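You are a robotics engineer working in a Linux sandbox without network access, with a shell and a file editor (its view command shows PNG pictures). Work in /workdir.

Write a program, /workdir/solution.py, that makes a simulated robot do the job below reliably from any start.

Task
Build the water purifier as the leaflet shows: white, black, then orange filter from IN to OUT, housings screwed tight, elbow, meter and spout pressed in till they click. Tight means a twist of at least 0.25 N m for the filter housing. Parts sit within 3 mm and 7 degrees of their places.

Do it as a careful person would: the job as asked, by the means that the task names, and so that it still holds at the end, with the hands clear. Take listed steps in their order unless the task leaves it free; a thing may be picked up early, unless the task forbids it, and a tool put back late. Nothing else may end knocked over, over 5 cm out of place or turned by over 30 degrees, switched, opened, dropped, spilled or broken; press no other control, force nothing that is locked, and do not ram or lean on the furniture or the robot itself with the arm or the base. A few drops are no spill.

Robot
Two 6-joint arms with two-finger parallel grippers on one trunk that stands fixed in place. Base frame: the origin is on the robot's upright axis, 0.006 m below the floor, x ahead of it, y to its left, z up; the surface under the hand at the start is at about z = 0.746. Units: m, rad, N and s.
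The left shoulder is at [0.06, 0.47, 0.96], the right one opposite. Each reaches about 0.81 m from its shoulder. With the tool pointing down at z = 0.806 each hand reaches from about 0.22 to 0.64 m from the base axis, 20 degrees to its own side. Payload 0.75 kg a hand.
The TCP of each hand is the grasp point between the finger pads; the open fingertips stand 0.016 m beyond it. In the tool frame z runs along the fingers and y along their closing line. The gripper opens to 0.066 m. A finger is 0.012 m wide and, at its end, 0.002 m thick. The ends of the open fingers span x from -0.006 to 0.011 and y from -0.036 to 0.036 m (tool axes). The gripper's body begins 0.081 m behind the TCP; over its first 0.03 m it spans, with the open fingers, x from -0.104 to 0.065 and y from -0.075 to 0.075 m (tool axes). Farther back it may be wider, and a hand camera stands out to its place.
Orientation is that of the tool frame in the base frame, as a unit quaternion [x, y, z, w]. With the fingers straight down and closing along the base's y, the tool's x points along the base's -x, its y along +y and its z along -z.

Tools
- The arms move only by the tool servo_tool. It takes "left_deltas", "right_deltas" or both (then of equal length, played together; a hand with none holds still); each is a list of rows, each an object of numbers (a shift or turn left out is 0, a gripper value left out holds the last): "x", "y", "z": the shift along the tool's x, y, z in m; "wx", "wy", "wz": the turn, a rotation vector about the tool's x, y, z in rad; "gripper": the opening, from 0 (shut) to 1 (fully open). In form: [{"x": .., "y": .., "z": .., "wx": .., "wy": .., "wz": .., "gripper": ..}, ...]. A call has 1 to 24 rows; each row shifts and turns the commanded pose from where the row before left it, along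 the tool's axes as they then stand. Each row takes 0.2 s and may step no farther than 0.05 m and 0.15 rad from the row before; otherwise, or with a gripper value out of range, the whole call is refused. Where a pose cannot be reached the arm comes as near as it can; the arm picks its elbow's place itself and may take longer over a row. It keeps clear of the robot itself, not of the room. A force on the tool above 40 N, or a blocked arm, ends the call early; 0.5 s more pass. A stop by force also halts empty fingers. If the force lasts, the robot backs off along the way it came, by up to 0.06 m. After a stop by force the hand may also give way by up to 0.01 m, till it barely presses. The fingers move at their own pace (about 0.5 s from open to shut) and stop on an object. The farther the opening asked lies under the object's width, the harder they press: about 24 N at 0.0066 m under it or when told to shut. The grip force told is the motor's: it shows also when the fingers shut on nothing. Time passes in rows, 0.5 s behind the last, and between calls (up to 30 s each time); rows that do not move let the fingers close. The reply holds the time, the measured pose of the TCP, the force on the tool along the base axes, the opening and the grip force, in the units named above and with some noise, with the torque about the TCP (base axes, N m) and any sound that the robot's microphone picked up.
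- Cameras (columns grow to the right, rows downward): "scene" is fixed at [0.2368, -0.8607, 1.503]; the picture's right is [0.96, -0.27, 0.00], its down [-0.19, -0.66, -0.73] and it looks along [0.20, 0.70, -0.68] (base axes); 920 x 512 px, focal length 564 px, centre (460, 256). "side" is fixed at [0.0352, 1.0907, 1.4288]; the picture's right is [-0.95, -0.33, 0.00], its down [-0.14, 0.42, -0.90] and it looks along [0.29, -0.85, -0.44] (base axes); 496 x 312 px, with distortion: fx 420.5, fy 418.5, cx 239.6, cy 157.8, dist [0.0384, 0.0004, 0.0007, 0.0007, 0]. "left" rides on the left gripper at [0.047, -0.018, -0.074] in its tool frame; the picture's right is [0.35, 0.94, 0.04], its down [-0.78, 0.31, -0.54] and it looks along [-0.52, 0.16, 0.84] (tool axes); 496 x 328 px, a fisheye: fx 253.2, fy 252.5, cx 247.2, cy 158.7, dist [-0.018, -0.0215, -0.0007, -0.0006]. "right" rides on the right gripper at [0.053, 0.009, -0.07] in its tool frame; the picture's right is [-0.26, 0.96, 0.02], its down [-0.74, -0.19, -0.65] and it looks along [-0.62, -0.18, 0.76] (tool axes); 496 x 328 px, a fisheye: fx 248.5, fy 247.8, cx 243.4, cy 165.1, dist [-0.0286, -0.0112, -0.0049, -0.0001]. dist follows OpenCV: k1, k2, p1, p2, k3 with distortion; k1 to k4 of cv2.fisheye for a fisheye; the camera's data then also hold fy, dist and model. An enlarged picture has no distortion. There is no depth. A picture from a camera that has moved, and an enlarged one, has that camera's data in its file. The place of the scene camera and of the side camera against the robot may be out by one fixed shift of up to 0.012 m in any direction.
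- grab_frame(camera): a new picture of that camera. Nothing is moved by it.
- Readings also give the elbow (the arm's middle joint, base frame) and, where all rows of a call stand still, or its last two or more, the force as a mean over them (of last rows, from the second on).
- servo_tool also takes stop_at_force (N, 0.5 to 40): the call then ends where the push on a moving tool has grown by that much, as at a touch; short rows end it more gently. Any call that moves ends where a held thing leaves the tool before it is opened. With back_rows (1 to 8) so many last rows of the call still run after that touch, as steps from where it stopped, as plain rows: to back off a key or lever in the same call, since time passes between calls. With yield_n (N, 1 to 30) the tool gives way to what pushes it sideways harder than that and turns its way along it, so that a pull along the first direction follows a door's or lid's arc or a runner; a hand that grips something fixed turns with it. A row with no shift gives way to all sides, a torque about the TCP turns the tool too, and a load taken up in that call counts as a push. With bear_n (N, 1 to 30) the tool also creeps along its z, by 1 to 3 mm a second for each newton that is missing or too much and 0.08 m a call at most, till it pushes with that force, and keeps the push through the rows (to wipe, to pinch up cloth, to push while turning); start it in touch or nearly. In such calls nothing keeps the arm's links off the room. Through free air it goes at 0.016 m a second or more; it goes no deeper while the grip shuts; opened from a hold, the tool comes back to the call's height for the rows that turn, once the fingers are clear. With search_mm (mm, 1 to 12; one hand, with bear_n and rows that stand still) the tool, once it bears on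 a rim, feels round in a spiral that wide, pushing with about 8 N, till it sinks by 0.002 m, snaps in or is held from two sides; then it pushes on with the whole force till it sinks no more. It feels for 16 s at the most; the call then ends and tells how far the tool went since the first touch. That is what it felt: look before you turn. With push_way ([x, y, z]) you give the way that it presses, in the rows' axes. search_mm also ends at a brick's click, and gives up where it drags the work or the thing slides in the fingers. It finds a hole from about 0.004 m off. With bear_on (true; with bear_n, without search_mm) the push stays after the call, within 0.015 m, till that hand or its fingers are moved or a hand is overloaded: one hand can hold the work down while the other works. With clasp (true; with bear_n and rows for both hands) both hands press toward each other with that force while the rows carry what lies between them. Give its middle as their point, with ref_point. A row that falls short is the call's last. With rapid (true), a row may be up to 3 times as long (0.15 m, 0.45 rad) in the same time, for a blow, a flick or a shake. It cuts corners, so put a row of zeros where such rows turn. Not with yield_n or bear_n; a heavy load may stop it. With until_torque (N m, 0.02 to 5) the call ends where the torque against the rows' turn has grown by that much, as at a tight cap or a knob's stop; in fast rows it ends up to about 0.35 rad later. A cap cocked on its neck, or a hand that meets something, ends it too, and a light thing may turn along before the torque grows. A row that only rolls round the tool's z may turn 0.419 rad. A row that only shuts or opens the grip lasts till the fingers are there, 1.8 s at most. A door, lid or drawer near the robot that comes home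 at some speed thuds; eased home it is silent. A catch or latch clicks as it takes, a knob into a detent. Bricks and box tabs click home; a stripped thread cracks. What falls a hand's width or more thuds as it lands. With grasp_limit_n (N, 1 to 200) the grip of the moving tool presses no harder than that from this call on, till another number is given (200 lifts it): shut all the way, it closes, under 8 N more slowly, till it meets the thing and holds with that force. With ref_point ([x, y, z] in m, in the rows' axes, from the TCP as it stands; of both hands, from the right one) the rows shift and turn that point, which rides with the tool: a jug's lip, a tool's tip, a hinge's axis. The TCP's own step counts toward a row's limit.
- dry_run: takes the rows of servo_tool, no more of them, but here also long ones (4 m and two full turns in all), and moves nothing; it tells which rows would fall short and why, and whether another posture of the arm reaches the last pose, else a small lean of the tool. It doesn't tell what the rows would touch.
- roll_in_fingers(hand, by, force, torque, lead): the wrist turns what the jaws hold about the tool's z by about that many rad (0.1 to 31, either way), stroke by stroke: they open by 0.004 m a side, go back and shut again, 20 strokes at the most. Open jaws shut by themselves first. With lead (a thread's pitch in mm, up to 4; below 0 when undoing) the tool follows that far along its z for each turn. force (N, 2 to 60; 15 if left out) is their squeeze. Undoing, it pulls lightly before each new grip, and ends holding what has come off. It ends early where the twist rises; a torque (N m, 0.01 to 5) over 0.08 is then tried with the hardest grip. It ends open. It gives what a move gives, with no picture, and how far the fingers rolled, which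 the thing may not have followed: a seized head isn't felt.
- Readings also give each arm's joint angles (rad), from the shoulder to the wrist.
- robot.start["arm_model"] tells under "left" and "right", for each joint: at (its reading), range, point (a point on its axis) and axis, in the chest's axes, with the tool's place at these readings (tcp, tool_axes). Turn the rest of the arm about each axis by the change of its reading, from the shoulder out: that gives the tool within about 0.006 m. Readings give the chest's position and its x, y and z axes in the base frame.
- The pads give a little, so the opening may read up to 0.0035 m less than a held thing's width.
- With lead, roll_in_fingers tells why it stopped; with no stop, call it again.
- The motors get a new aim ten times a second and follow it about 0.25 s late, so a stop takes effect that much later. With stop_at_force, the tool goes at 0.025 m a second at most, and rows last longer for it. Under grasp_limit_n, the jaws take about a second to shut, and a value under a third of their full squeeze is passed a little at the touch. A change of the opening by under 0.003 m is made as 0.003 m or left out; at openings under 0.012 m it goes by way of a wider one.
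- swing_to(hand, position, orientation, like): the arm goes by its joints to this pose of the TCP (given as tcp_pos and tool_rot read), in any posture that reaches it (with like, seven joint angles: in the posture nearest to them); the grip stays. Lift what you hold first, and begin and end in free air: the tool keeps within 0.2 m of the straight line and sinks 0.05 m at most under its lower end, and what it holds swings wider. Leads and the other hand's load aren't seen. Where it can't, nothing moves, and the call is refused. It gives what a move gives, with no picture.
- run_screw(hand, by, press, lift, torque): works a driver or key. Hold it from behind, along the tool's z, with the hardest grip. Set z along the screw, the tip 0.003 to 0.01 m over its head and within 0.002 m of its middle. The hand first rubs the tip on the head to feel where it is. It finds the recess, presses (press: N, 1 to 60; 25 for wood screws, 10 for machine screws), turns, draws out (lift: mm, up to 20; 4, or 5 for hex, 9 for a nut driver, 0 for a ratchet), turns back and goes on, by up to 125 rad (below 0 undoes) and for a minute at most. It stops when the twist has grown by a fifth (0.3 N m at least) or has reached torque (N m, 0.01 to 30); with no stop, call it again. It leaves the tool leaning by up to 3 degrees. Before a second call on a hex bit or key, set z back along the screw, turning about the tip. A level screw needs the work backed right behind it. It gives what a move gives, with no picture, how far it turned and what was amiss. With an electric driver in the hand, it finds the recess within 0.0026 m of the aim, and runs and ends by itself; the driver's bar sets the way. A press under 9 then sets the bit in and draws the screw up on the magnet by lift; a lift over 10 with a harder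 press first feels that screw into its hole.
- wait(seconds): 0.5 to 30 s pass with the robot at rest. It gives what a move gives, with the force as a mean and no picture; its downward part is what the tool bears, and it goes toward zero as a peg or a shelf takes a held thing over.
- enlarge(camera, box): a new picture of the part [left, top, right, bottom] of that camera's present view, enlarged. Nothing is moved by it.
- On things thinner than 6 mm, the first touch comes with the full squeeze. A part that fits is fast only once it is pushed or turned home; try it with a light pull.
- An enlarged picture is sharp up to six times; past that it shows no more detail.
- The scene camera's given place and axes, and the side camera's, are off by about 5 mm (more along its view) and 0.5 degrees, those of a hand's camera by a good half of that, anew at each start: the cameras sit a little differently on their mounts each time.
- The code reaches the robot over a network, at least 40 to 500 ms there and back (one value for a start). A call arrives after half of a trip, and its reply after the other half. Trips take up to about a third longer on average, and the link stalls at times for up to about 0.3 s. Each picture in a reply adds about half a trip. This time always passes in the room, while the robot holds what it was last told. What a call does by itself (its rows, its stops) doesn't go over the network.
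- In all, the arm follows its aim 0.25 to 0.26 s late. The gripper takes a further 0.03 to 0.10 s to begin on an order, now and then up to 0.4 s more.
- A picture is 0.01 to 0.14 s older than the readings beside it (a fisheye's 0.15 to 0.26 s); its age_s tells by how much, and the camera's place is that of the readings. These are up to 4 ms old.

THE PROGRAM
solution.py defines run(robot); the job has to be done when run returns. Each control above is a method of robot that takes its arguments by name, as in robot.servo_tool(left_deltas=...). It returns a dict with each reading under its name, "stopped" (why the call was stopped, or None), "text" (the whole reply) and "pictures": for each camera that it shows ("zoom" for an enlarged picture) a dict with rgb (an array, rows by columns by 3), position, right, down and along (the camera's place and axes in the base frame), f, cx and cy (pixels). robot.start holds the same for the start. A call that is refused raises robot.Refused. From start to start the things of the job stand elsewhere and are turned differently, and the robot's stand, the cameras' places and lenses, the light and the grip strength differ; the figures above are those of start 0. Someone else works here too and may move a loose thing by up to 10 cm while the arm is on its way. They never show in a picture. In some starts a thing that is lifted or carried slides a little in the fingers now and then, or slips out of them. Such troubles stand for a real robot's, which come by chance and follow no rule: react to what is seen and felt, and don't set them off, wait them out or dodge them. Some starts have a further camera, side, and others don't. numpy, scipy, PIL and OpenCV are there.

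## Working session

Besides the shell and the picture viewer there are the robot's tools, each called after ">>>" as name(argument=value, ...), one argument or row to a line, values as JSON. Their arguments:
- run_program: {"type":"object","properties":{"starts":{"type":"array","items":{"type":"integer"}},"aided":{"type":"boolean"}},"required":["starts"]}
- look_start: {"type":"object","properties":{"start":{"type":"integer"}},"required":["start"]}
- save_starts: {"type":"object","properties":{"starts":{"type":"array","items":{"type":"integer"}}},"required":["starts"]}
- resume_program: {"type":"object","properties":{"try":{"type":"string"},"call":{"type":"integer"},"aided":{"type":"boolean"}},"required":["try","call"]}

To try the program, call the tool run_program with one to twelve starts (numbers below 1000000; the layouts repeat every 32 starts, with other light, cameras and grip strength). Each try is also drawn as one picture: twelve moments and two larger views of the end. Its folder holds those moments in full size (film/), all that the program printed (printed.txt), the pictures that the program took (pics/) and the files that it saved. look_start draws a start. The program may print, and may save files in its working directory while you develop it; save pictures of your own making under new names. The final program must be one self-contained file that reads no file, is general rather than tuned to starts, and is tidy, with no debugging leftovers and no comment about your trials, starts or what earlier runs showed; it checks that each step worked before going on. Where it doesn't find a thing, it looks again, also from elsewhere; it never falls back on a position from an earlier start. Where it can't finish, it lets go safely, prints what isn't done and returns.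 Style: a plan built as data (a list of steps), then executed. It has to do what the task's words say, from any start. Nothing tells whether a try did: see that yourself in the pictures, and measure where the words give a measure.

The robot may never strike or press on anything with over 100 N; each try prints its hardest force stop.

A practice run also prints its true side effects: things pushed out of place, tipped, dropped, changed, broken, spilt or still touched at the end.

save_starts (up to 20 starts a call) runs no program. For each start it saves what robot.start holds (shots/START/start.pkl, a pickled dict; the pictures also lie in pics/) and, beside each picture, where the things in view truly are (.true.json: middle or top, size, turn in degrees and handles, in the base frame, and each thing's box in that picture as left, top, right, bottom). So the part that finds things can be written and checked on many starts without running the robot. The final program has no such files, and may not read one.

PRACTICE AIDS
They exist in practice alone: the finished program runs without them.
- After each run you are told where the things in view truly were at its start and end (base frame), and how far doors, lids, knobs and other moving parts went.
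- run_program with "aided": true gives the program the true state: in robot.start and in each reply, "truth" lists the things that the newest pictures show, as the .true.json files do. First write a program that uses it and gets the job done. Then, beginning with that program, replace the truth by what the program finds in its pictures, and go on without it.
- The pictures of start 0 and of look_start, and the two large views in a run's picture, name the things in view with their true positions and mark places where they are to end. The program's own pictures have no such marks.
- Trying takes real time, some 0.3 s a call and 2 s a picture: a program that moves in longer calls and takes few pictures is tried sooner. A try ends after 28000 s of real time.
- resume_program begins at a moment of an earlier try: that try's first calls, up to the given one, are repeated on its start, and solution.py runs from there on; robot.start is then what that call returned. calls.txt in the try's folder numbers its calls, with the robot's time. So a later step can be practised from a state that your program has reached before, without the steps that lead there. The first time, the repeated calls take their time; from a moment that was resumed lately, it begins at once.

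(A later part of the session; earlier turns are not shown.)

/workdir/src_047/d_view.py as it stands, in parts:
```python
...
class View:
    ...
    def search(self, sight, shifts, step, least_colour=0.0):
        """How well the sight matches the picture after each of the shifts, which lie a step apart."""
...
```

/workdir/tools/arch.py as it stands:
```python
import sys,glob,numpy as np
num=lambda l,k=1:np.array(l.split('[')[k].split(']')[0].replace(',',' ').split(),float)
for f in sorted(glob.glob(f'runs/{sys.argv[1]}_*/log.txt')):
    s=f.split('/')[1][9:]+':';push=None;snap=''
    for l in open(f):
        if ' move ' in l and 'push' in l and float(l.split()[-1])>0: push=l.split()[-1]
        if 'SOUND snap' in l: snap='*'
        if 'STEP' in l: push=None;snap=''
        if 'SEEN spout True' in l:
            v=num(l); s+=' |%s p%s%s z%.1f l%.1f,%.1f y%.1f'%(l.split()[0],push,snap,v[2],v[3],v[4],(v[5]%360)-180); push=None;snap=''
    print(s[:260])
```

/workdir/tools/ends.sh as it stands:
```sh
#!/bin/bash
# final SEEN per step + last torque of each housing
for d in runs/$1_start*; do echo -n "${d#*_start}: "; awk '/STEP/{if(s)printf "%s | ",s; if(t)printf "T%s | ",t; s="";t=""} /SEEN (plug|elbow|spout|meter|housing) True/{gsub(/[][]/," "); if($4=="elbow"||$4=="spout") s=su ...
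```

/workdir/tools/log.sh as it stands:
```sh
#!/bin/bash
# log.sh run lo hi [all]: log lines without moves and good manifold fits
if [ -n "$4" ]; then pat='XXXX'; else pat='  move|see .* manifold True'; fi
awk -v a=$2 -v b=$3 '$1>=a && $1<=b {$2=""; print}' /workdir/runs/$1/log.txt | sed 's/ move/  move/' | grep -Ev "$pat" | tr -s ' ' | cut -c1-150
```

>>> run_program(
  starts=[181,151,152,153,154,155,156,157],
)

```text
start 181: the program ran to its end; ended at 1854 s after 1233 calls; force stops 0; side effects: none; picture: runs/051_start181/film.png
truly, at the start (base frame, m): sealing ring middle [0.313, 0.008, 0.762], turned -63.0 degrees; white filter middle [0.795, -0.259, 0.793], turned 159.0 degrees; filter plug middle [0.458, -0.256, 0.754], turned -93.0 degrees; sealing ring middle [0.325, -0.08, 0.762], turned 96.0 degrees; black filter middle [0.757, -0.346, 0.793], turned -55.0 degrees; filter plug middle [0.632, -0.153, 0.754], turned 88.0 degrees; sealing ring middle [0.336, -0.17, 0.762], turned -65.0 degrees; orange filter middle [0.356, -0.387, 0.793], turned 151.0 degrees; filter plug middle [0.585, -0.298, 0.754], turned 93.0 degrees; inlet strainer middle [0.383, -0.043, 0.754], turned 110.0 degrees; flow restrictor middle [0.605, -0.094, 0.754], turned -118.0 degrees; filter housing middle [0.426, 0.257, 0.775], turned -95.0 degrees; filter housing middle [0.455, 0.404, 0.775], turned 72.0 degrees; filter housing middle [0.646, 0.266, 0.775], turned -171.0 degrees; inlet elbow middle [0.367, 0.135, 0.755], turned 67.0 degrees; pressure meter middle [0.364, 0.337, 0.766], turned 116.0 degrees
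truly, at the end (base frame, m): sealing ring middle [0.512, 0.049, 0.778], turned -159.0 degrees; white filter middle [0.513, 0.048, 0.839], turned -137.0 degrees; filter plug middle [0.513, 0.048, 0.887], turned -130.0 degrees; sealing ring middle [0.527, -0.13, 0.778], turned -139.0 degrees; black filter middle [0.52, -0.042, 0.839], turned -60.0 degrees; filter plug middle [0.526, -0.132, 0.887], turned 94.0 degrees; sealing ring middle [0.519, -0.042, 0.778], turned 146.0 degrees; orange filter middle [0.527, -0.131, 0.839], turned -6.0 degrees; filter plug middle [0.519, -0.042, 0.887], turned 128.0 degrees; inlet strainer middle [0.432, 0.077, 0.784], turned 123.0 degrees; flow restrictor middle [0.451, -0.172, 0.784], turned 49.0 degrees; filter housing middle [0.52, -0.041, 0.842], turned 166.0 degrees; filter housing middle [0.512, 0.048, 0.842], turned 169.0 degrees; filter housing middle [0.527, -0.131, 0.842], turned -138.0 degrees; inlet elbow middle [0.431, 0.084, 0.822], turned -85.0 degrees; pressure meter middle [0.438, -0.003, 0.798], turned -80.0 degrees
DONE 915:strainer is not where it was
calls 1233 pics 299 sim 1854s cpu 106s mem 289MB

start 151: the program ran to its end; ended at 1889 s after 1312 calls; force stops 0; side effects: none; picture: runs/051_start151/film.png
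truly, at the start (base frame, m): sealing ring middle [0.342, 0.241, 0.759], turned -59.0 degrees; white filter middle [0.637, -0.255, 0.79], turned 170.0 degrees; filter plug middle [0.723, -0.191, 0.751], turned -103.0 degrees; sealing ring middle [0.361, 0.153, 0.759], turned 102.0 degrees; black filter middle [0.416, -0.261, 0.79], turned -165.0 degrees; filter plug middle [0.575, -0.149, 0.751], turned 45.0 degrees; sealing ring middle [0.38, 0.067, 0.759], turned -77.0 degrees; orange filter middle [0.502, -0.268, 0.79], turned -144.0 degrees; filter plug middle [0.429, -0.073, 0.751], turned -80.0 degrees; inlet strainer middle [0.512, -0.177, 0.751], turned 98.0 degrees; flow restrictor middle [0.468, 0.338, 0.751], turned 96.0 degrees; filter housing middle [0.53, 0.41, 0.772], turned 100.0 degrees; filter housing middle [0.645, 0.169, 0.772], turned 55.0 degrees; filter housing middle [0.544, 0.563, 0.772], turned -127.0 degrees; inlet elbow middle [0.433, 0.567, 0.752], turned -50.0 degrees; pressure meter middle [0.547, 0.307, 0.756], turned 70.0 degrees
truly, at the end (base frame, m): sealing ring middle [0.553, 0.038, 0.775], turned -126.0 degrees; white filter middle [0.538, 0.218, 0.836], turned -76.0 degrees; filter plug middle [0.554, 0.038, 0.884], turned -86.0 degrees; sealing ring middle [0.538, 0.217, 0.775], turned -152.0 degrees; black filter middle [0.546, 0.128, 0.836], turned -42.0 degrees; filter plug middle [0.545, 0.128, 0.884], turned 138.0 degrees; sealing ring middle [0.546, 0.128, 0.775], turned 29.0 degrees; orange filter middle [0.554, 0.038, 0.836], turned -28.0 degrees; filter plug middle [0.538, 0.218, 0.884], turned -95.0 degrees; inlet strainer middle [0.458, 0.246, 0.781], turned -148.0 degrees; flow restrictor middle [0.478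, -0.003, 0.781], turned -117.0 degrees; filter housing middle [0.538, 0.218, 0.839], turned 105.0 degrees; filter housing middle [0.546, 0.128, 0.839], turned -6.0 degrees; filter housing middle [0.553, 0.038, 0.839], turned -165.0 degrees; inlet elbow middle [0.457, 0.253, 0.819], turned -84.0 degrees; pressure meter middle [0.464, 0.166, 0.795], turned 23.0 degrees
DONE 
calls 1312 pics 336 sim 1888s cpu 114s mem 286MB

start 152: the program ran to its end; ended at 1683 s after 1164 calls; force stops 0; side effects: none; picture: runs/051_start152/film.png
truly, at the start (base frame, m): sealing ring middle [0.379, -0.066, 0.748], turned -124.0 degrees; white filter middle [0.659, -0.18, 0.779], turned 119.0 degrees; filter plug middle [0.513, -0.366, 0.74], turned -54.0 degrees; sealing ring middle [0.356, -0.155, 0.748], turned -103.0 degrees; black filter middle [0.632, -0.335, 0.779], turned 59.0 degrees; filter plug middle [0.346, -0.315, 0.74], turned 128.0 degrees; sealing ring middle [0.333, -0.24, 0.748], turned -102.0 degrees; orange filter middle [0.511, -0.578, 0.779], turned -131.0 degrees; filter plug middle [0.342, -0.459, 0.74], turned -56.0 degrees; inlet strainer middle [0.424, -0.127, 0.74], turned -115.0 degrees; flow restrictor middle [0.4, -0.339, 0.74], turned -169.0 degrees; filter housing middle [0.597, 0.12, 0.761], turned -76.0 degrees; filter housing middle [0.383, 0.311, 0.761], turned 109.0 degrees; filter housing middle [0.534, 0.277, 0.761], turned -4.0 degrees; inlet elbow middle [0.465, 0.146, 0.741], turned 60.0 degrees; pressure meter middle [0.329, 0.206, 0.752], turned -72.0 degrees
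truly, at the end (base frame, m): sealing ring middle [0.546, -0.076, 0.764], turned -73.0 degrees; white filter middle [0.546, -0.076, 0.825], turned 114.0 degrees; filter plug middle [0.533, -0.256, 0.873], turned 61.0 degrees; sealing ring middle [0.533, -0.256, 0.764], turned 142.0 degrees; black filter middle [0.54, -0.166, 0.825], turned 83.0 degrees; filter plug middle [0.539, -0.166, 0.873], turned -27.0 degrees; sealing ring middle [0.539, -0.166, 0.764], turned 33.0 degrees; orange filter middle [0.533, -0.256, 0.825], turned -107.0 degrees; filter plug middle [0.545, -0.077, 0.873], turned -170.0 degrees; inlet strainer middle [0.471, -0.036, 0.77], turned -79.0 degrees; flow restrictor middle [0.453, -0.285, 0.77], turned -3.0 degrees; filter housing middle [0.533, -0.256, 0.828], turned 86.0 degrees; filter housing middle [0.54, -0.166, 0.828], turned 85.0 degrees; filter housing middle [0.546, -0.076, 0.828], turned 163.0 degrees; inlet elbow middle [0.471, -0.029, 0.808], turned -94.0 degrees; pressure meter middle [0.465, -0.116, 0.784], turned 53.0 degrees
DONE 
calls 1164 pics 280 sim 1683s cpu 94s mem 282MB

start 153: the program ran to its end; ended at 1904 s after 1296 calls; force stops 0; side effects: none; picture: runs/051_start153/film.png
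truly, at the start (base frame, m): sealing ring middle [0.381, -0.02, 0.762], turned -101.0 degrees; white filter middle [0.455, -0.448, 0.793], turned 107.0 degrees; filter plug middle [0.38, -0.46, 0.754], turned 95.0 degrees; sealing ring middle [0.361, -0.113, 0.762], turned 74.0 degrees; black filter middle [0.457, -0.377, 0.793], turned 67.0 degrees; filter plug middle [0.474, -0.286, 0.754], turned 59.0 degrees; sealing ring middle [0.342, -0.205, 0.762], turned 79.0 degrees; orange filter middle [0.386, -0.315, 0.793], turned 29.0 degrees; filter plug middle [0.356, 0.158, 0.754], turned 27.0 degrees; inlet strainer middle [0.626, -0.252, 0.754], turned -18.0 degrees; flow restrictor middle [0.309, -0.293, 0.754], turned -12.0 degrees; filter housing middle [0.584, 0.186, 0.775], turned 0.0 degrees; filter housing middle [0.645, 0.308, 0.775], turned 37.0 degrees; filter housing middle [0.498, 0.417, 0.775], turned -27.0 degrees; inlet elbow middle [0.39, 0.315, 0.754], turned 103.0 degrees; pressure meter middle [0.496, 0.342, 0.766], turned 1.0 degrees
truly, at the end (base frame, m): sealing ring middle [0.557, -0.08, 0.778], turned -89.0 degrees; white filter middle [0.565, 0.009, 0.839], turned 94.0 degrees; filter plug middle [0.564, 0.009, 0.887], turned -130.0 degrees; sealing ring middle [0.548, -0.17, 0.778], turned 79.0 degrees; black filter middle [0.557, -0.08, 0.839], turned -136.0 degrees; filter plug middle [0.557, -0.08, 0.888], turned -6.0 degrees; sealing ring middle [0.565, 0.01, 0.778], turned 113.0 degrees; orange filter middle [0.548, -0.17, 0.839], turned 174.0 degrees; filter plug middle [0.548, -0.17, 0.887], turned 41.0 degrees; inlet strainer middle [0.49, 0.051, 0.784], turned -66.0 degrees; flow restrictor middle [0.468, -0.197,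 0.784], turned 113.0 degrees; filter housing middle [0.548, -0.17, 0.842], turned 95.0 degrees; filter housing middle [0.557, -0.08, 0.842], turned 155.0 degrees; filter housing middle [0.565, 0.009, 0.842], turned 104.0 degrees; inlet elbow middle [0.491, 0.058, 0.822], turned -95.0 degrees; pressure meter middle [0.483, -0.028, 0.798], turned 95.0 degrees
DONE 
calls 1296 pics 302 sim 1904s cpu 142s mem 293MB

start 154: the program ran to its end; ended at 1914 s after 1231 calls; force stops 0; side effects: none; picture: runs/051_start154/film.png
truly, at the start (base frame, m): sealing ring middle [0.34, 0.315, 0.755], turned 93.0 degrees; white filter middle [0.396, -0.017, 0.786], turned 153.0 degrees; filter plug middle [0.417, -0.113, 0.747], turned -27.0 degrees; sealing ring middle [0.344, 0.229, 0.755], turned -111.0 degrees; black filter middle [0.542, -0.362, 0.786], turned 149.0 degrees; filter plug middle [0.598, -0.1, 0.747], turned -25.0 degrees; sealing ring middle [0.349, 0.142, 0.755], turned 72.0 degrees; orange filter middle [0.599, -0.153, 0.786], turned 128.0 degrees; filter plug middle [0.436, 0.438, 0.747], turned 153.0 degrees; inlet strainer middle [0.327, -0.266, 0.748], turned 159.0 degrees; flow restrictor middle [0.644, 0.089, 0.748], turned 120.0 degrees; filter housing middle [0.494, 0.672, 0.768], turned 52.0 degrees; filter housing middle [0.636, 0.377, 0.768], turned -1.0 degrees; filter housing middle [0.689, 0.585, 0.768], turned -155.0 degrees; inlet elbow middle [0.452, 0.348, 0.748], turned -112.0 degrees; pressure meter middle [0.635, 0.274, 0.76], turned 34.0 degrees
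truly, at the end (base frame, m): sealing ring middle [0.528, 0.067, 0.771], turned -109.0 degrees; white filter middle [0.534, 0.247, 0.832], turned 121.0 degrees; sealing ring middle [0.534, 0.247, 0.771], turned -174.0 degrees; black filter middle [0.531, 0.157, 0.832], turned -85.0 degrees; filter plug middle [0.528, 0.067, 0.88], turned -35.0 degrees; sealing ring middle [0.532, 0.158, 0.771], turned -2.0 degrees; orange filter middle [0.528, 0.067, 0.832], turned -173.0 degrees; filter plug middle [0.534, 0.247, 0.88], turned 120.0 degrees; filter housing middle [0.531, 0.157, 0.835], turned -141.0 degrees; filter housing middle [0.534, 0.247, 0.835], turned 97.0 degrees; filter housing middle [0.528, 0.067, 0.835], turned 160.0 degrees; inlet elbow middle [0.458, 0.292, 0.815], turned -92.0 degrees; pressure meter middle [0.455, 0.205, 0.792], turned 111.0 degrees; outlet spout middle [0.425, 0.036, 0.847], turned -92.0 degrees
DONE 743:something held left arm up
calls 1231 pics 294 sim 1913s cpu 121s mem 274MB

start 155: the program ran to its end; ended at 1766 s after 1201 calls; force stops 0; side effects: none; picture: runs/051_start155/film.png
truly, at the start (base frame, m): sealing ring middle [0.32, 0.0, 0.753], turned 79.0 degrees; white filter middle [0.295, -0.332, 0.784], turned -42.0 degrees; filter plug middle [0.488, -0.337, 0.745], turned 15.0 degrees; sealing ring middle [0.303, -0.088, 0.753], turned 82.0 degrees; black filter middle [0.493, -0.565, 0.784], turned -35.0 degrees; filter plug middle [0.542, -0.234, 0.745], turned -48.0 degrees; sealing ring middle [0.287, -0.177, 0.753], turned -96.0 degrees; orange filter middle [0.413, -0.446, 0.784], turned 144.0 degrees; filter plug middle [0.356, -0.362, 0.745], turned -28.0 degrees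; inlet strainer middle [0.453, -0.308, 0.745], turned 77.0 degrees; flow restrictor middle [0.536, 0.042, 0.745], turned -134.0 degrees; filter housing middle [0.524, 0.122, 0.766], turned 1.0 degrees; filter housing middle [0.691, 0.199, 0.766], turned 172.0 degrees; filter housing middle [0.479, 0.363, 0.766], turned 78.0 degrees; inlet elbow middle [0.607, 0.129, 0.745], turned -176.0 degrees; pressure meter middle [0.291, 0.386, 0.757], turned -140.0 degrees
truly, at the end (base frame, m): sealing ring middle [0.48, 0.015, 0.769], turned 12.0 degrees; white filter middle [0.48, 0.016, 0.83], turned 164.0 degrees; filter plug middle [0.479, 0.016, 0.878], turned 14.0 degrees; sealing ring middle [0.477, -0.165, 0.769], turned -101.0 degrees; black filter middle [0.479, -0.074, 0.83], turned -146.0 degrees; filter plug middle [0.478, -0.075, 0.878], turned -50.0 degrees; sealing ring middle [0.479, -0.075, 0.769], turned 52.0 degrees; orange filter middle [0.477, -0.165, 0.83], turned -116.0 degrees; filter plug middle [0.477, -0.165, 0.878], turned 22.0 degrees; filter housing middle [0.48, 0.016, 0.833], turned -43.0 degrees; filter housing middle [0.477, -0.164, 0.833], turned -168.0 degrees; filter housing middle [0.479, -0.074, 0.833], turned 152.0 degrees; inlet elbow middle [0.403, 0.059, 0.813], turned -90.0 degrees; pressure meter middle [0.401, -0.028, 0.789], turned 7.0 degrees; outlet spout middle [0.375, -0.198, 0.845], turned -90.0 degrees
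DONE 607:housing is not where it was|947:elbow is not where it was|1041:something held left arm up
calls 1201 pics 315 sim 1766s cpu 126s mem 289MB

start 156: the program ran to its end; ended at 1597 s after 1175 calls; force stops 0; side effects: none; picture: runs/051_start156/film.png
truly, at the start (base frame, m): sealing ring middle [0.354, -0.079, 0.748], turned -108.0 degrees; white filter middle [0.65, -0.209, 0.779], turned 87.0 degrees; filter plug middle [0.513, -0.417, 0.74], turned -66.0 degrees; sealing ring middle [0.357, -0.169, 0.748], turned 92.0 degrees; black filter middle [0.545, -0.452, 0.779], turned 108.0 degrees; filter plug middle [0.43, -0.387, 0.74], turned -58.0 degrees; sealing ring middle [0.359, -0.259, 0.748], turned 94.0 degrees; orange filter middle [0.394, -0.514, 0.779], turned -123.0 degrees; filter plug middle [0.639, -0.373, 0.74], turned -87.0 degrees; inlet strainer middle [0.328, -0.009, 0.741], turned 24.0 degrees; flow restrictor middle [0.535, -0.636, 0.741], turned 134.0 degrees; filter housing middle [0.649, 0.048, 0.762], turned -31.0 degrees; filter housing middle [0.342, 0.157, 0.762], turned -135.0 degrees; filter housing middle [0.435, 0.325, 0.762], turned 159.0 degrees; inlet elbow middle [0.595, 0.257, 0.742], turned 18.0 degrees; pressure meter middle [0.517, -0.016, 0.759], turned -46.0 degrees
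truly, at the end (base frame, m): sealing ring middle [0.546, -0.086, 0.764], turned -75.0 degrees; white filter middle [0.547, -0.087, 0.826], turned 77.0 degrees; filter plug middle [0.544, -0.177, 0.874], turned 173.0 degrees; sealing ring middle [0.545, -0.177, 0.764], turned -91.0 degrees; black filter middle [0.544, -0.177, 0.826], turned -5.0 degrees; filter plug middle [0.541, -0.267, 0.874], turned -180.0 degrees; sealing ring middle [0.542, -0.266, 0.764], turned 1.0 degrees; orange filter middle [0.542, -0.267, 0.826], turned -66.0 degrees; filter plug middle [0.546, -0.087, 0.874], turned -29.0 degrees; inlet strainer middle [0.469, -0.05, 0.771], turned 23.0 degrees; flow restrictor middle [0.463, -0.3, 0.771], turned -58.0 degrees; filter housing middle [0.542, -0.267, 0.828], turned 27.0 degrees; filter housing middle [0.544, -0.177, 0.828], turned 180.0 degrees; filter housing middle [0.546, -0.087, 0.828], turned 109.0 degrees; inlet elbow middle [0.47, -0.043, 0.809], turned -92.0 degrees; pressure meter middle [0.467, -0.13, 0.785], turned -67.0 degrees
DONE 1035:meter is not where it was
calls 1175 pics 305 sim 1596s cpu 110s mem 295MB

start 157: the program ran to its end; ended at 1727 s after 1196 calls; force stops 0; side effects: none; picture: runs/051_start157/film.png
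truly, at the start (base frame, m): sealing ring middle [0.362, -0.171, 0.75], turned -84.0 degrees; white filter middle [0.617, -0.377, 0.781], turned 147.0 degrees; filter plug middle [0.29, -0.512, 0.742], turned 170.0 degrees; sealing ring middle [0.37, -0.257, 0.75], turned -107.0 degrees; black filter middle [0.577, -0.449, 0.781], turned 110.0 degrees; filter plug middle [0.403, -0.472, 0.742], turned 14.0 degrees; sealing ring middle [0.38, -0.35, 0.75], turned -102.0 degrees; orange filter middle [0.59, -0.709, 0.781], turned 43.0 degrees; filter plug middle [0.402, -0.581, 0.742], turned 147.0 degrees; inlet strainer middle [0.581, -0.276, 0.743], turned -109.0 degrees; flow restrictor middle [0.3, -0.339, 0.743], turned -150.0 degrees; filter housing middle [0.612, 0.074, 0.764], turned -85.0 degrees; filter housing middle [0.469, 0.11, 0.764], turned -27.0 degrees; filter housing middle [0.304, 0.18, 0.764], turned 23.0 degrees; inlet elbow middle [0.437, -0.018, 0.744], turned -14.0 degrees; pressure meter middle [0.494, 0.243, 0.755], turned 144.0 degrees
truly, at the end (base frame, m): sealing ring middle [0.512, -0.253, 0.766], turned -10.0 degrees; white filter middle [0.509, -0.163, 0.828], turned -101.0 degrees; filter plug middle [0.515, -0.343, 0.876], turned 62.0 degrees; sealing ring middle [0.509, -0.163, 0.766], turned -106.0 degrees; black filter middle [0.512, -0.253, 0.828], turned -9.0 degrees; filter plug middle [0.509, -0.163, 0.876], turned -105.0 degrees; sealing ring middle [0.514, -0.343, 0.766], turned -29.0 degrees; orange filter middle [0.515, -0.343, 0.828], turned 145.0 degrees; filter plug middle [0.513, -0.253, 0.876], turned 38.0 degrees; flow restrictor middle [0.438, -0.381, 0.773], turned 3.0 degrees; filter housing middle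 [0.515, -0.343, 0.83], turned 76.0 degrees; filter housing middle [0.509, -0.163, 0.83], turned 144.0 degrees; filter housing middle [0.512, -0.253, 0.83], turned -166.0 degrees; inlet elbow middle [0.43, -0.124, 0.811], turned -88.0 degrees; pressure meter middle [0.433, -0.211, 0.787], turned -165.0 degrees; outlet spout middle [0.414, -0.381, 0.843], turned -89.0 degrees
DONE 825:strainer is not where it was
calls 1196 pics 307 sim 1727s cpu 128s mem 304MB
```

```bash
cd /workdir; python tools/arch.py 051; tools/ends.sh 051; tools/log.sh 051_start154 736 746 all | cut -c1-170; echo; tools/log.sh 051_start155 1034 1044 all | cut -c1-170; grep -h "LEG white" runs/051_start181/log.txt
```

```text
151: |1275 pNone z19.7 l-2.3,-0.2 y0.0 |1309 p7.5* z20.5 l0.3,-0.4 y1.5
152: |1129 pNone z21.6 l-2.7,0.0 y0.4 |1161 p5.5* z20.7 l0.1,-0.3 y-0.8
153: |1171 pNone z1.2 l-2.3,-1.2 y57.3 |1220 pNone z23.2 l-3.7,-0.1 y-0.7 |1293 p1.5* z20.3 l-0.1,-0.2 y-1.9
154: |1192 pNone z20.9 l-2.3,0.1 y0.8 |1227 p7.0* z20.8 l0.0,-0.1 y-0.3
155: |1168 pNone z20.8 l-2.8,-1.1 y1.2 |1197 pNone* z21.1 l-0.0,-0.7 y0.1
156: |1134 pNone z23.1 l-3.0,-0.7 y0.2 |1172 p14.0* z21.1 l-0.1,-0.0 y-1.1
157: |1163 pNone z22.1 l-2.5,0.5 y0.0 |1193 p1.0* z21.0 l-0.1,-0.0 y-0.4
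181: |1193 pNone z21.1 l-2.8,-1.2 y3.1 |1230 p5.5* z20.3 l0.2,-0.4 y0.1
151: h-30. | p103. | p102.7 | p103.1 | h4.9 | T0.81 | h4.9 | T1.14 | h4.8 | T0.94 | el 21. y90.5 | m2.8 | sp 20.5 y-178.5 | 
152: p102.6 | p102.6 | p102.5 | h4.7 | T0.87 | h4.8 | T1.02 | h4.9 | T0.68 | el 20.8 y90.4 | m2.8 | sp 20.7 y179.2 | 
153: p103.5 | p103.7 | p102.9 | h5. | T0.59 | h5.1 | T0.72 | h5.1 | T0.51 | el 21.2 y90.3 | sp 23.2 y179.3 | m2.7 | sp 20.3 y178.1 | 
154: p102.6 | p102.6 | p103. | h4.9 | T0.67 | h5. | T0.57 | h5. | T0.57 | el 21. y90.4 | m2.7 | sp 20.8 y179.7 | 
155: p102.6 | p102.6 | p102.6 | h5. | T0.98 | h5. | T0.75 | h5. | T0.54 | el 21.1 y90.9 | m2.6 | sp 21.1 y-179.9 | 
156: p102.5 | p102.9 | p102.8 | h5.1 | T0.83 | h4.8 | T0.62 | h5.1 | T0.68 | el 21. y89.3 | m2.7 | sp 21.1 y178.9 | 
157: p102.7 | p102.7 | p102.9 | h4.9 | T0.55 | h5.1 | T0.66 | h5.2 | T0.75 | el 20.9 y89.6 | m2.8 | sp 21. y179.6 | 
181: p102.2 | p102.5 | p102.8 | h4.6 | T0.76 | h5. | T0.92 | h4.6 | T0.95 | el 21.2 y90.1 | m2.9 | sp 20.3 y-179.9 | 
736 CLOSED housing op 57.5 of 58.6 [ 0.4 1.1 -0.4 -0.1 -0. -0.1]
737 move left 1 err [-0.9 0. 0. -0.1 0.2 0.1] F [11.5 -2.4 -9.7] T [-0.14, -0.16, -0.14] op 57.5 push 0
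738 move left 1 err [-0.6 -0.1 -0.9 -0.1 0.2 0. ] F [11.3 -2.6 -8.7] T [-0.1, -0.1, -0.21] op 57.5 push 0
739 move left 2 err [-0.8 -0. -2.1 0.1 0.5 -0.1] F [ 8.8 -2.4 -8.6] T [-0.09, -0.15, -0.16] op 57.5
740 see left housing True e0.94 c0.59 s1.00 [-1.2 -0.1 -0.1 0.1 -0.8 -0.1]
740 INHAND housing [-0.1 0.3 0.1 -0.3 -0.1 0. ]
740 LEG housing 2.0 0.0s left held tilt 50>40 w58 from [509.9 542.1 801.4] to [ 0. -90. 11.] yaw -70 True
743 TROUBLE something held the left arm up
743 FAILMOVE left 28 [-2.3 -1.1 27.1 -0.4 0.4 -0.6] dq [ 1.1 -3. -83.8 5.6 86.6 -26.5] q [-0.61, 0.52, 1.11, -0.39, 0.91, -2.52] F [-13.5, 8.7, -5.3]
743 LEG housing 2.0 0.0s left held tilt 40>40 w58 from [529.3 64.7 995.9] to [ 0. -90. 11.] yaw -20 True
746 move left 59 err [ 1.5 1.9 2.3 -0.4 -0. 0.1] F [-10.6 9.6 -3.4] T [0.2, 0.06, 0.13] op 57.3

1036 move left 27 err [ -1.6 2. -16.6 1.3 1. 0.1] F [ 13.1 -13.8 0.6] T [0.16, 0.29, -0.04] op 46.6
1037 see left elbow True e0.97 c0.71 s0.87 [ 0.2 -0.1 0.9 0. 0.1 0.1]
1038 move left 2 err [ 1.2 -1.4 5.5 -0.4 -0.2 -0. ] F [ 6.3 -8.4 2.2] T [0.17, 0.24, -0.03] op 46.6
1039 see left elbow True e0.98 c0.70 s0.79 [ 0.2 -0.5 0.6 0. 0.1 0.1]
1041 TROUBLE something held the left arm up
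1041 FAILMOVE left 2 [ 2.1 -3.5 28.9 -1.1 -0.7 -0.1] dq [ 0.2 -33.8 -37.7 -3.9 49.2 2.5] q [-0.87, 0.74, 1.14, 0.0, 1.26, -0.95] F [0.4, 0.1, -4.6]
1042 move left 1 err [ 0.9 -1.3 8.5 -0.8 -0.7 -0.1] F [ 1.1 -0.2 -5.9] T [-0.18, -0.23, 0.02] op 46.6 push 0
1043 move left 3 err [-0.3 -0.5 10.9 -0.9 -0.7 -0.2] F [-1.3 1.7 -5.3] T [-0.15, -0.24, 0.0] op 46.6 push 0
1043 LEG elbow 2.0 0.0s left tilt 0>0 w33 from [399.8 63. 812.5] to [-78. 125. 21.] yaw 90 True
 226  309.8 LEG white filter 6.7 0.2s right  tilt 60>60 w38 from [ 798.9 -260.   792.4] to [ 0. 90. 16.] yaw 60 True
 241  333.6 LEG white filter 2.0 0.0s right held tilt 59>60 w38 from [ 796.9 -260.8  818.2] to [ 0. 90. 16.] yaw 60 True
```

View /workdir/runs/051_start181/film.png

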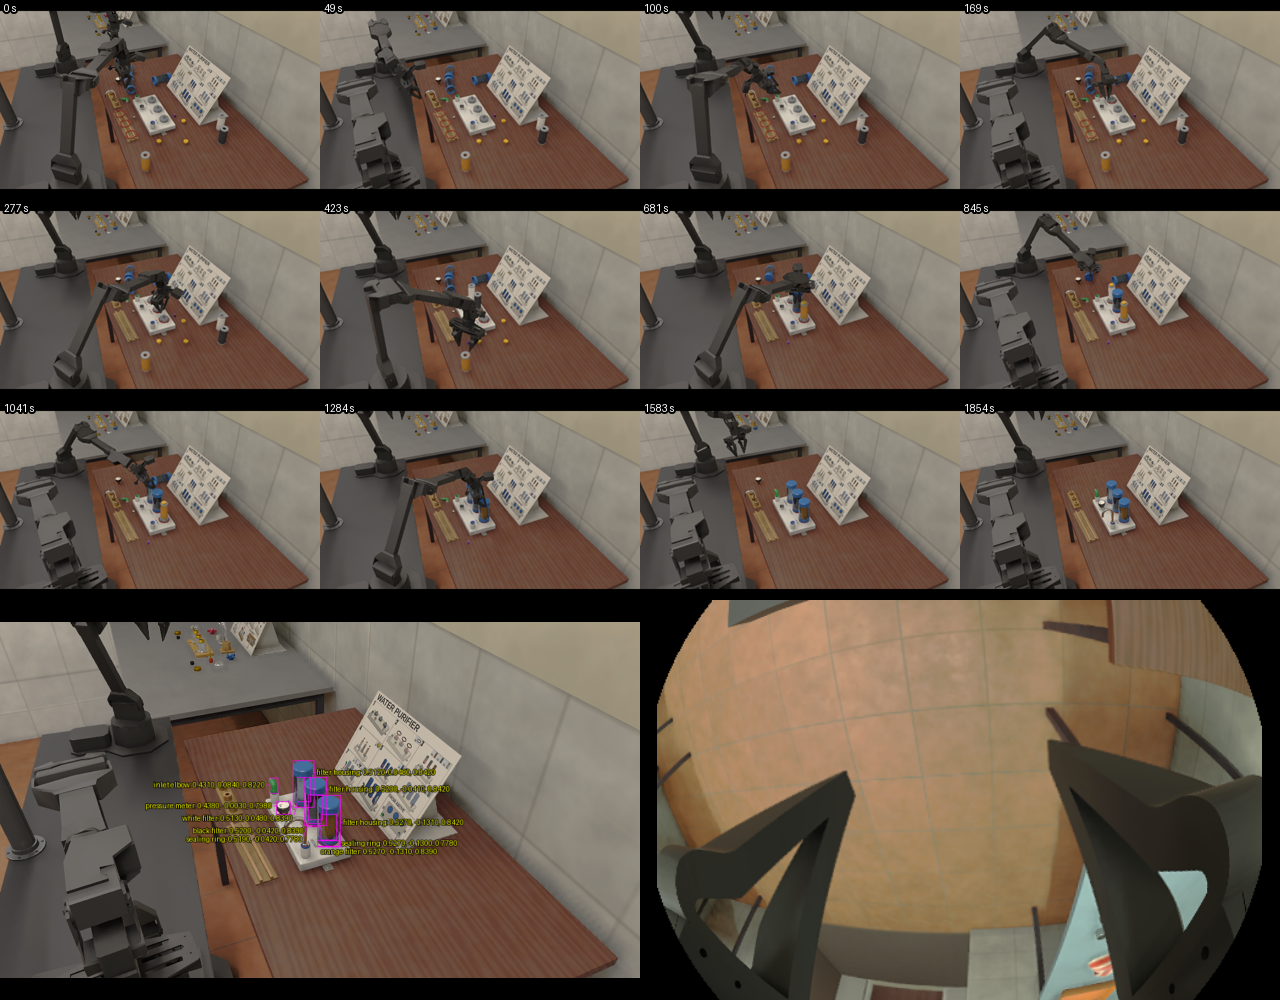

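```bash
cd /workdir && cat > /tmp/tq.py <<'E'
import glob,re,numpy as np
out=[]
for f in sorted(glob.glob('runs/0[3-5]*_start*/log.txt')):
    cur=[]
    for l in open(f):
        if 'STEP' in l:
            if len(cur)>4: out.append((f.split('/')[1],cur))
            cur=[]
        m=re.search(r'^ *(\d+).*TURN (\S+)>(\S+) got (\S+) \w+ tilt (\d+) T \[.*, (.*)\]',l)
        if m: cur.append(tuple(map(float,m.groups())))
rows=[]
for r,c in out:
    c=np.array(c); free=c[(c[:,1]==0)][:-1,5]; rows.append((c[-1,5]-np.median(free),r,c[-1,0],np.median(free),free.max(),c[-1,5],c[-1,4],c[-3:,1:4].tolist(),c[-3:,5].tolist()))
rows.sort(); print(len(rows))
for r in rows[:8]: print('%.2f'%r[0],*r[1:])
print(np.percentile([r[0] for r in rows],[0,5,25,50,75,95,100]).round(2), 'base',np.percentile([r[3] for r in rows],[0,5,50,95,100]).round(2))
E
python /tmp/tq.py
```

```text
194
0.30 047_start141 858.0 0.225 0.25 0.52 31.0 [[0.0, 155.0, 156.0], [0.0, 155.0, 149.9], [150.0, 156.0, 152.0]] [0.18, -0.86, 0.52]
0.34 051_start153 891.0 0.17 0.22 0.51 30.0 [[0.0, 115.0, 115.3], [0.0, 115.0, 41.1], [41.0, 47.0, 43.9]] [0.15, -0.51, 0.51]
0.34 038_start111 806.0 0.2 0.23 0.54 30.0 [[0.0, 145.0, 72.4], [72.0, 78.0, 77.2], [78.0, 84.0, 82.4]] [-0.04, 0.27, 0.54]
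0.35 037_start102 870.0 0.16 0.23 0.51 40.0 [[0.0, 95.0, 95.6], [0.0, 95.0, 34.2], [34.0, 40.0, 38.0]] [0.23, -0.33, 0.51]
0.36 035_start7 966.0 0.17 0.21 0.53 40.0 [[0.0, 95.0, 96.1], [0.0, 95.0, 19.5], [20.0, 26.0, 22.2]] [0.17, -0.61, 0.53]
0.37 033_start47 535.0 0.14 0.19 0.51 30.0 [[0.0, 85.0, 53.6], [54.0, 60.0, 58.5], [60.0, 66.0, 63.6]] [-0.01, 0.17, 0.51]
0.39 037_start95 700.0 0.19 0.24 0.58 39.0 [[0.0, 105.0, 105.4], [0.0, 105.0, 34.8], [35.0, 41.0, 37.8]] [0.19, -0.72, 0.58]
0.40 034_start5 813.0 0.16 0.24 0.56 29.0 [[0.0, 105.0, 106.7], [0.0, 105.0, 30.1], [30.0, 36.0, 32.7]] [0.24, -0.12, 0.56]
[0.3  0.42 0.53 0.64 0.78 0.99 1.2 ] base [0.02 0.06 0.15 0.21 0.24]
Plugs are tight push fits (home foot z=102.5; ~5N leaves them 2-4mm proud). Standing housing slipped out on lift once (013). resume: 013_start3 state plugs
SCREW works: clockwise, 4N push, 1080deg from z=11 to z=5 (pitch 2), torque baseline .05-.15, rises ~1.3 Nm/rad; roll stiffness ~9. After until_torque stop command = measured pose (may back-drive) -> finish with small steps. housing opening 57.5-58.2, plug 22.3. Housing order: middle first.
```

```bash
cd /workdir && ls && wc -l src/*.py && grep -n "TIGHT_READING" src/*.py && cat tools/build.sh
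```

```text
clean_030.py
clean_040.py
exp
pics
runs
shots
solution.py
src
src_041
src_047
start0
tools
v
   127 src/a_geometry.py
   179 src/b_shape.py
   232 src/c_models.py
   260 src/d_view.py
   199 src/e_world.py
   172 src/f_arm.py
   376 src/g_cell.py
   157 src/h_plan.py
   332 src/h_reach.py
   211 src/i_move.py
   507 src/j_work.py
    80 src/k_run.py
  2832 total
src/j_work.py:283:SEATED_TORQUE, TIGHT_READING = 0.35, 0.5
src/j_work.py:473:            if reply[f"{leg.arm.side}_wrist_torque"][2] > TIGHT_READING:
#!/bin/bash
# build.sh [experiment files]: solution.py = sources (+ dev wrapper + experiment)
cd /workdir
if [ -z "$1" ]; then cat src/[a-z]_*.py > solution.py; else cat src/[a-z]_*.py tools/dev.py "$@" > solution.py; fi
python3 -c "compile(open('solution.py').read(),'solution.py','exec')" && wc -l solution.py
```

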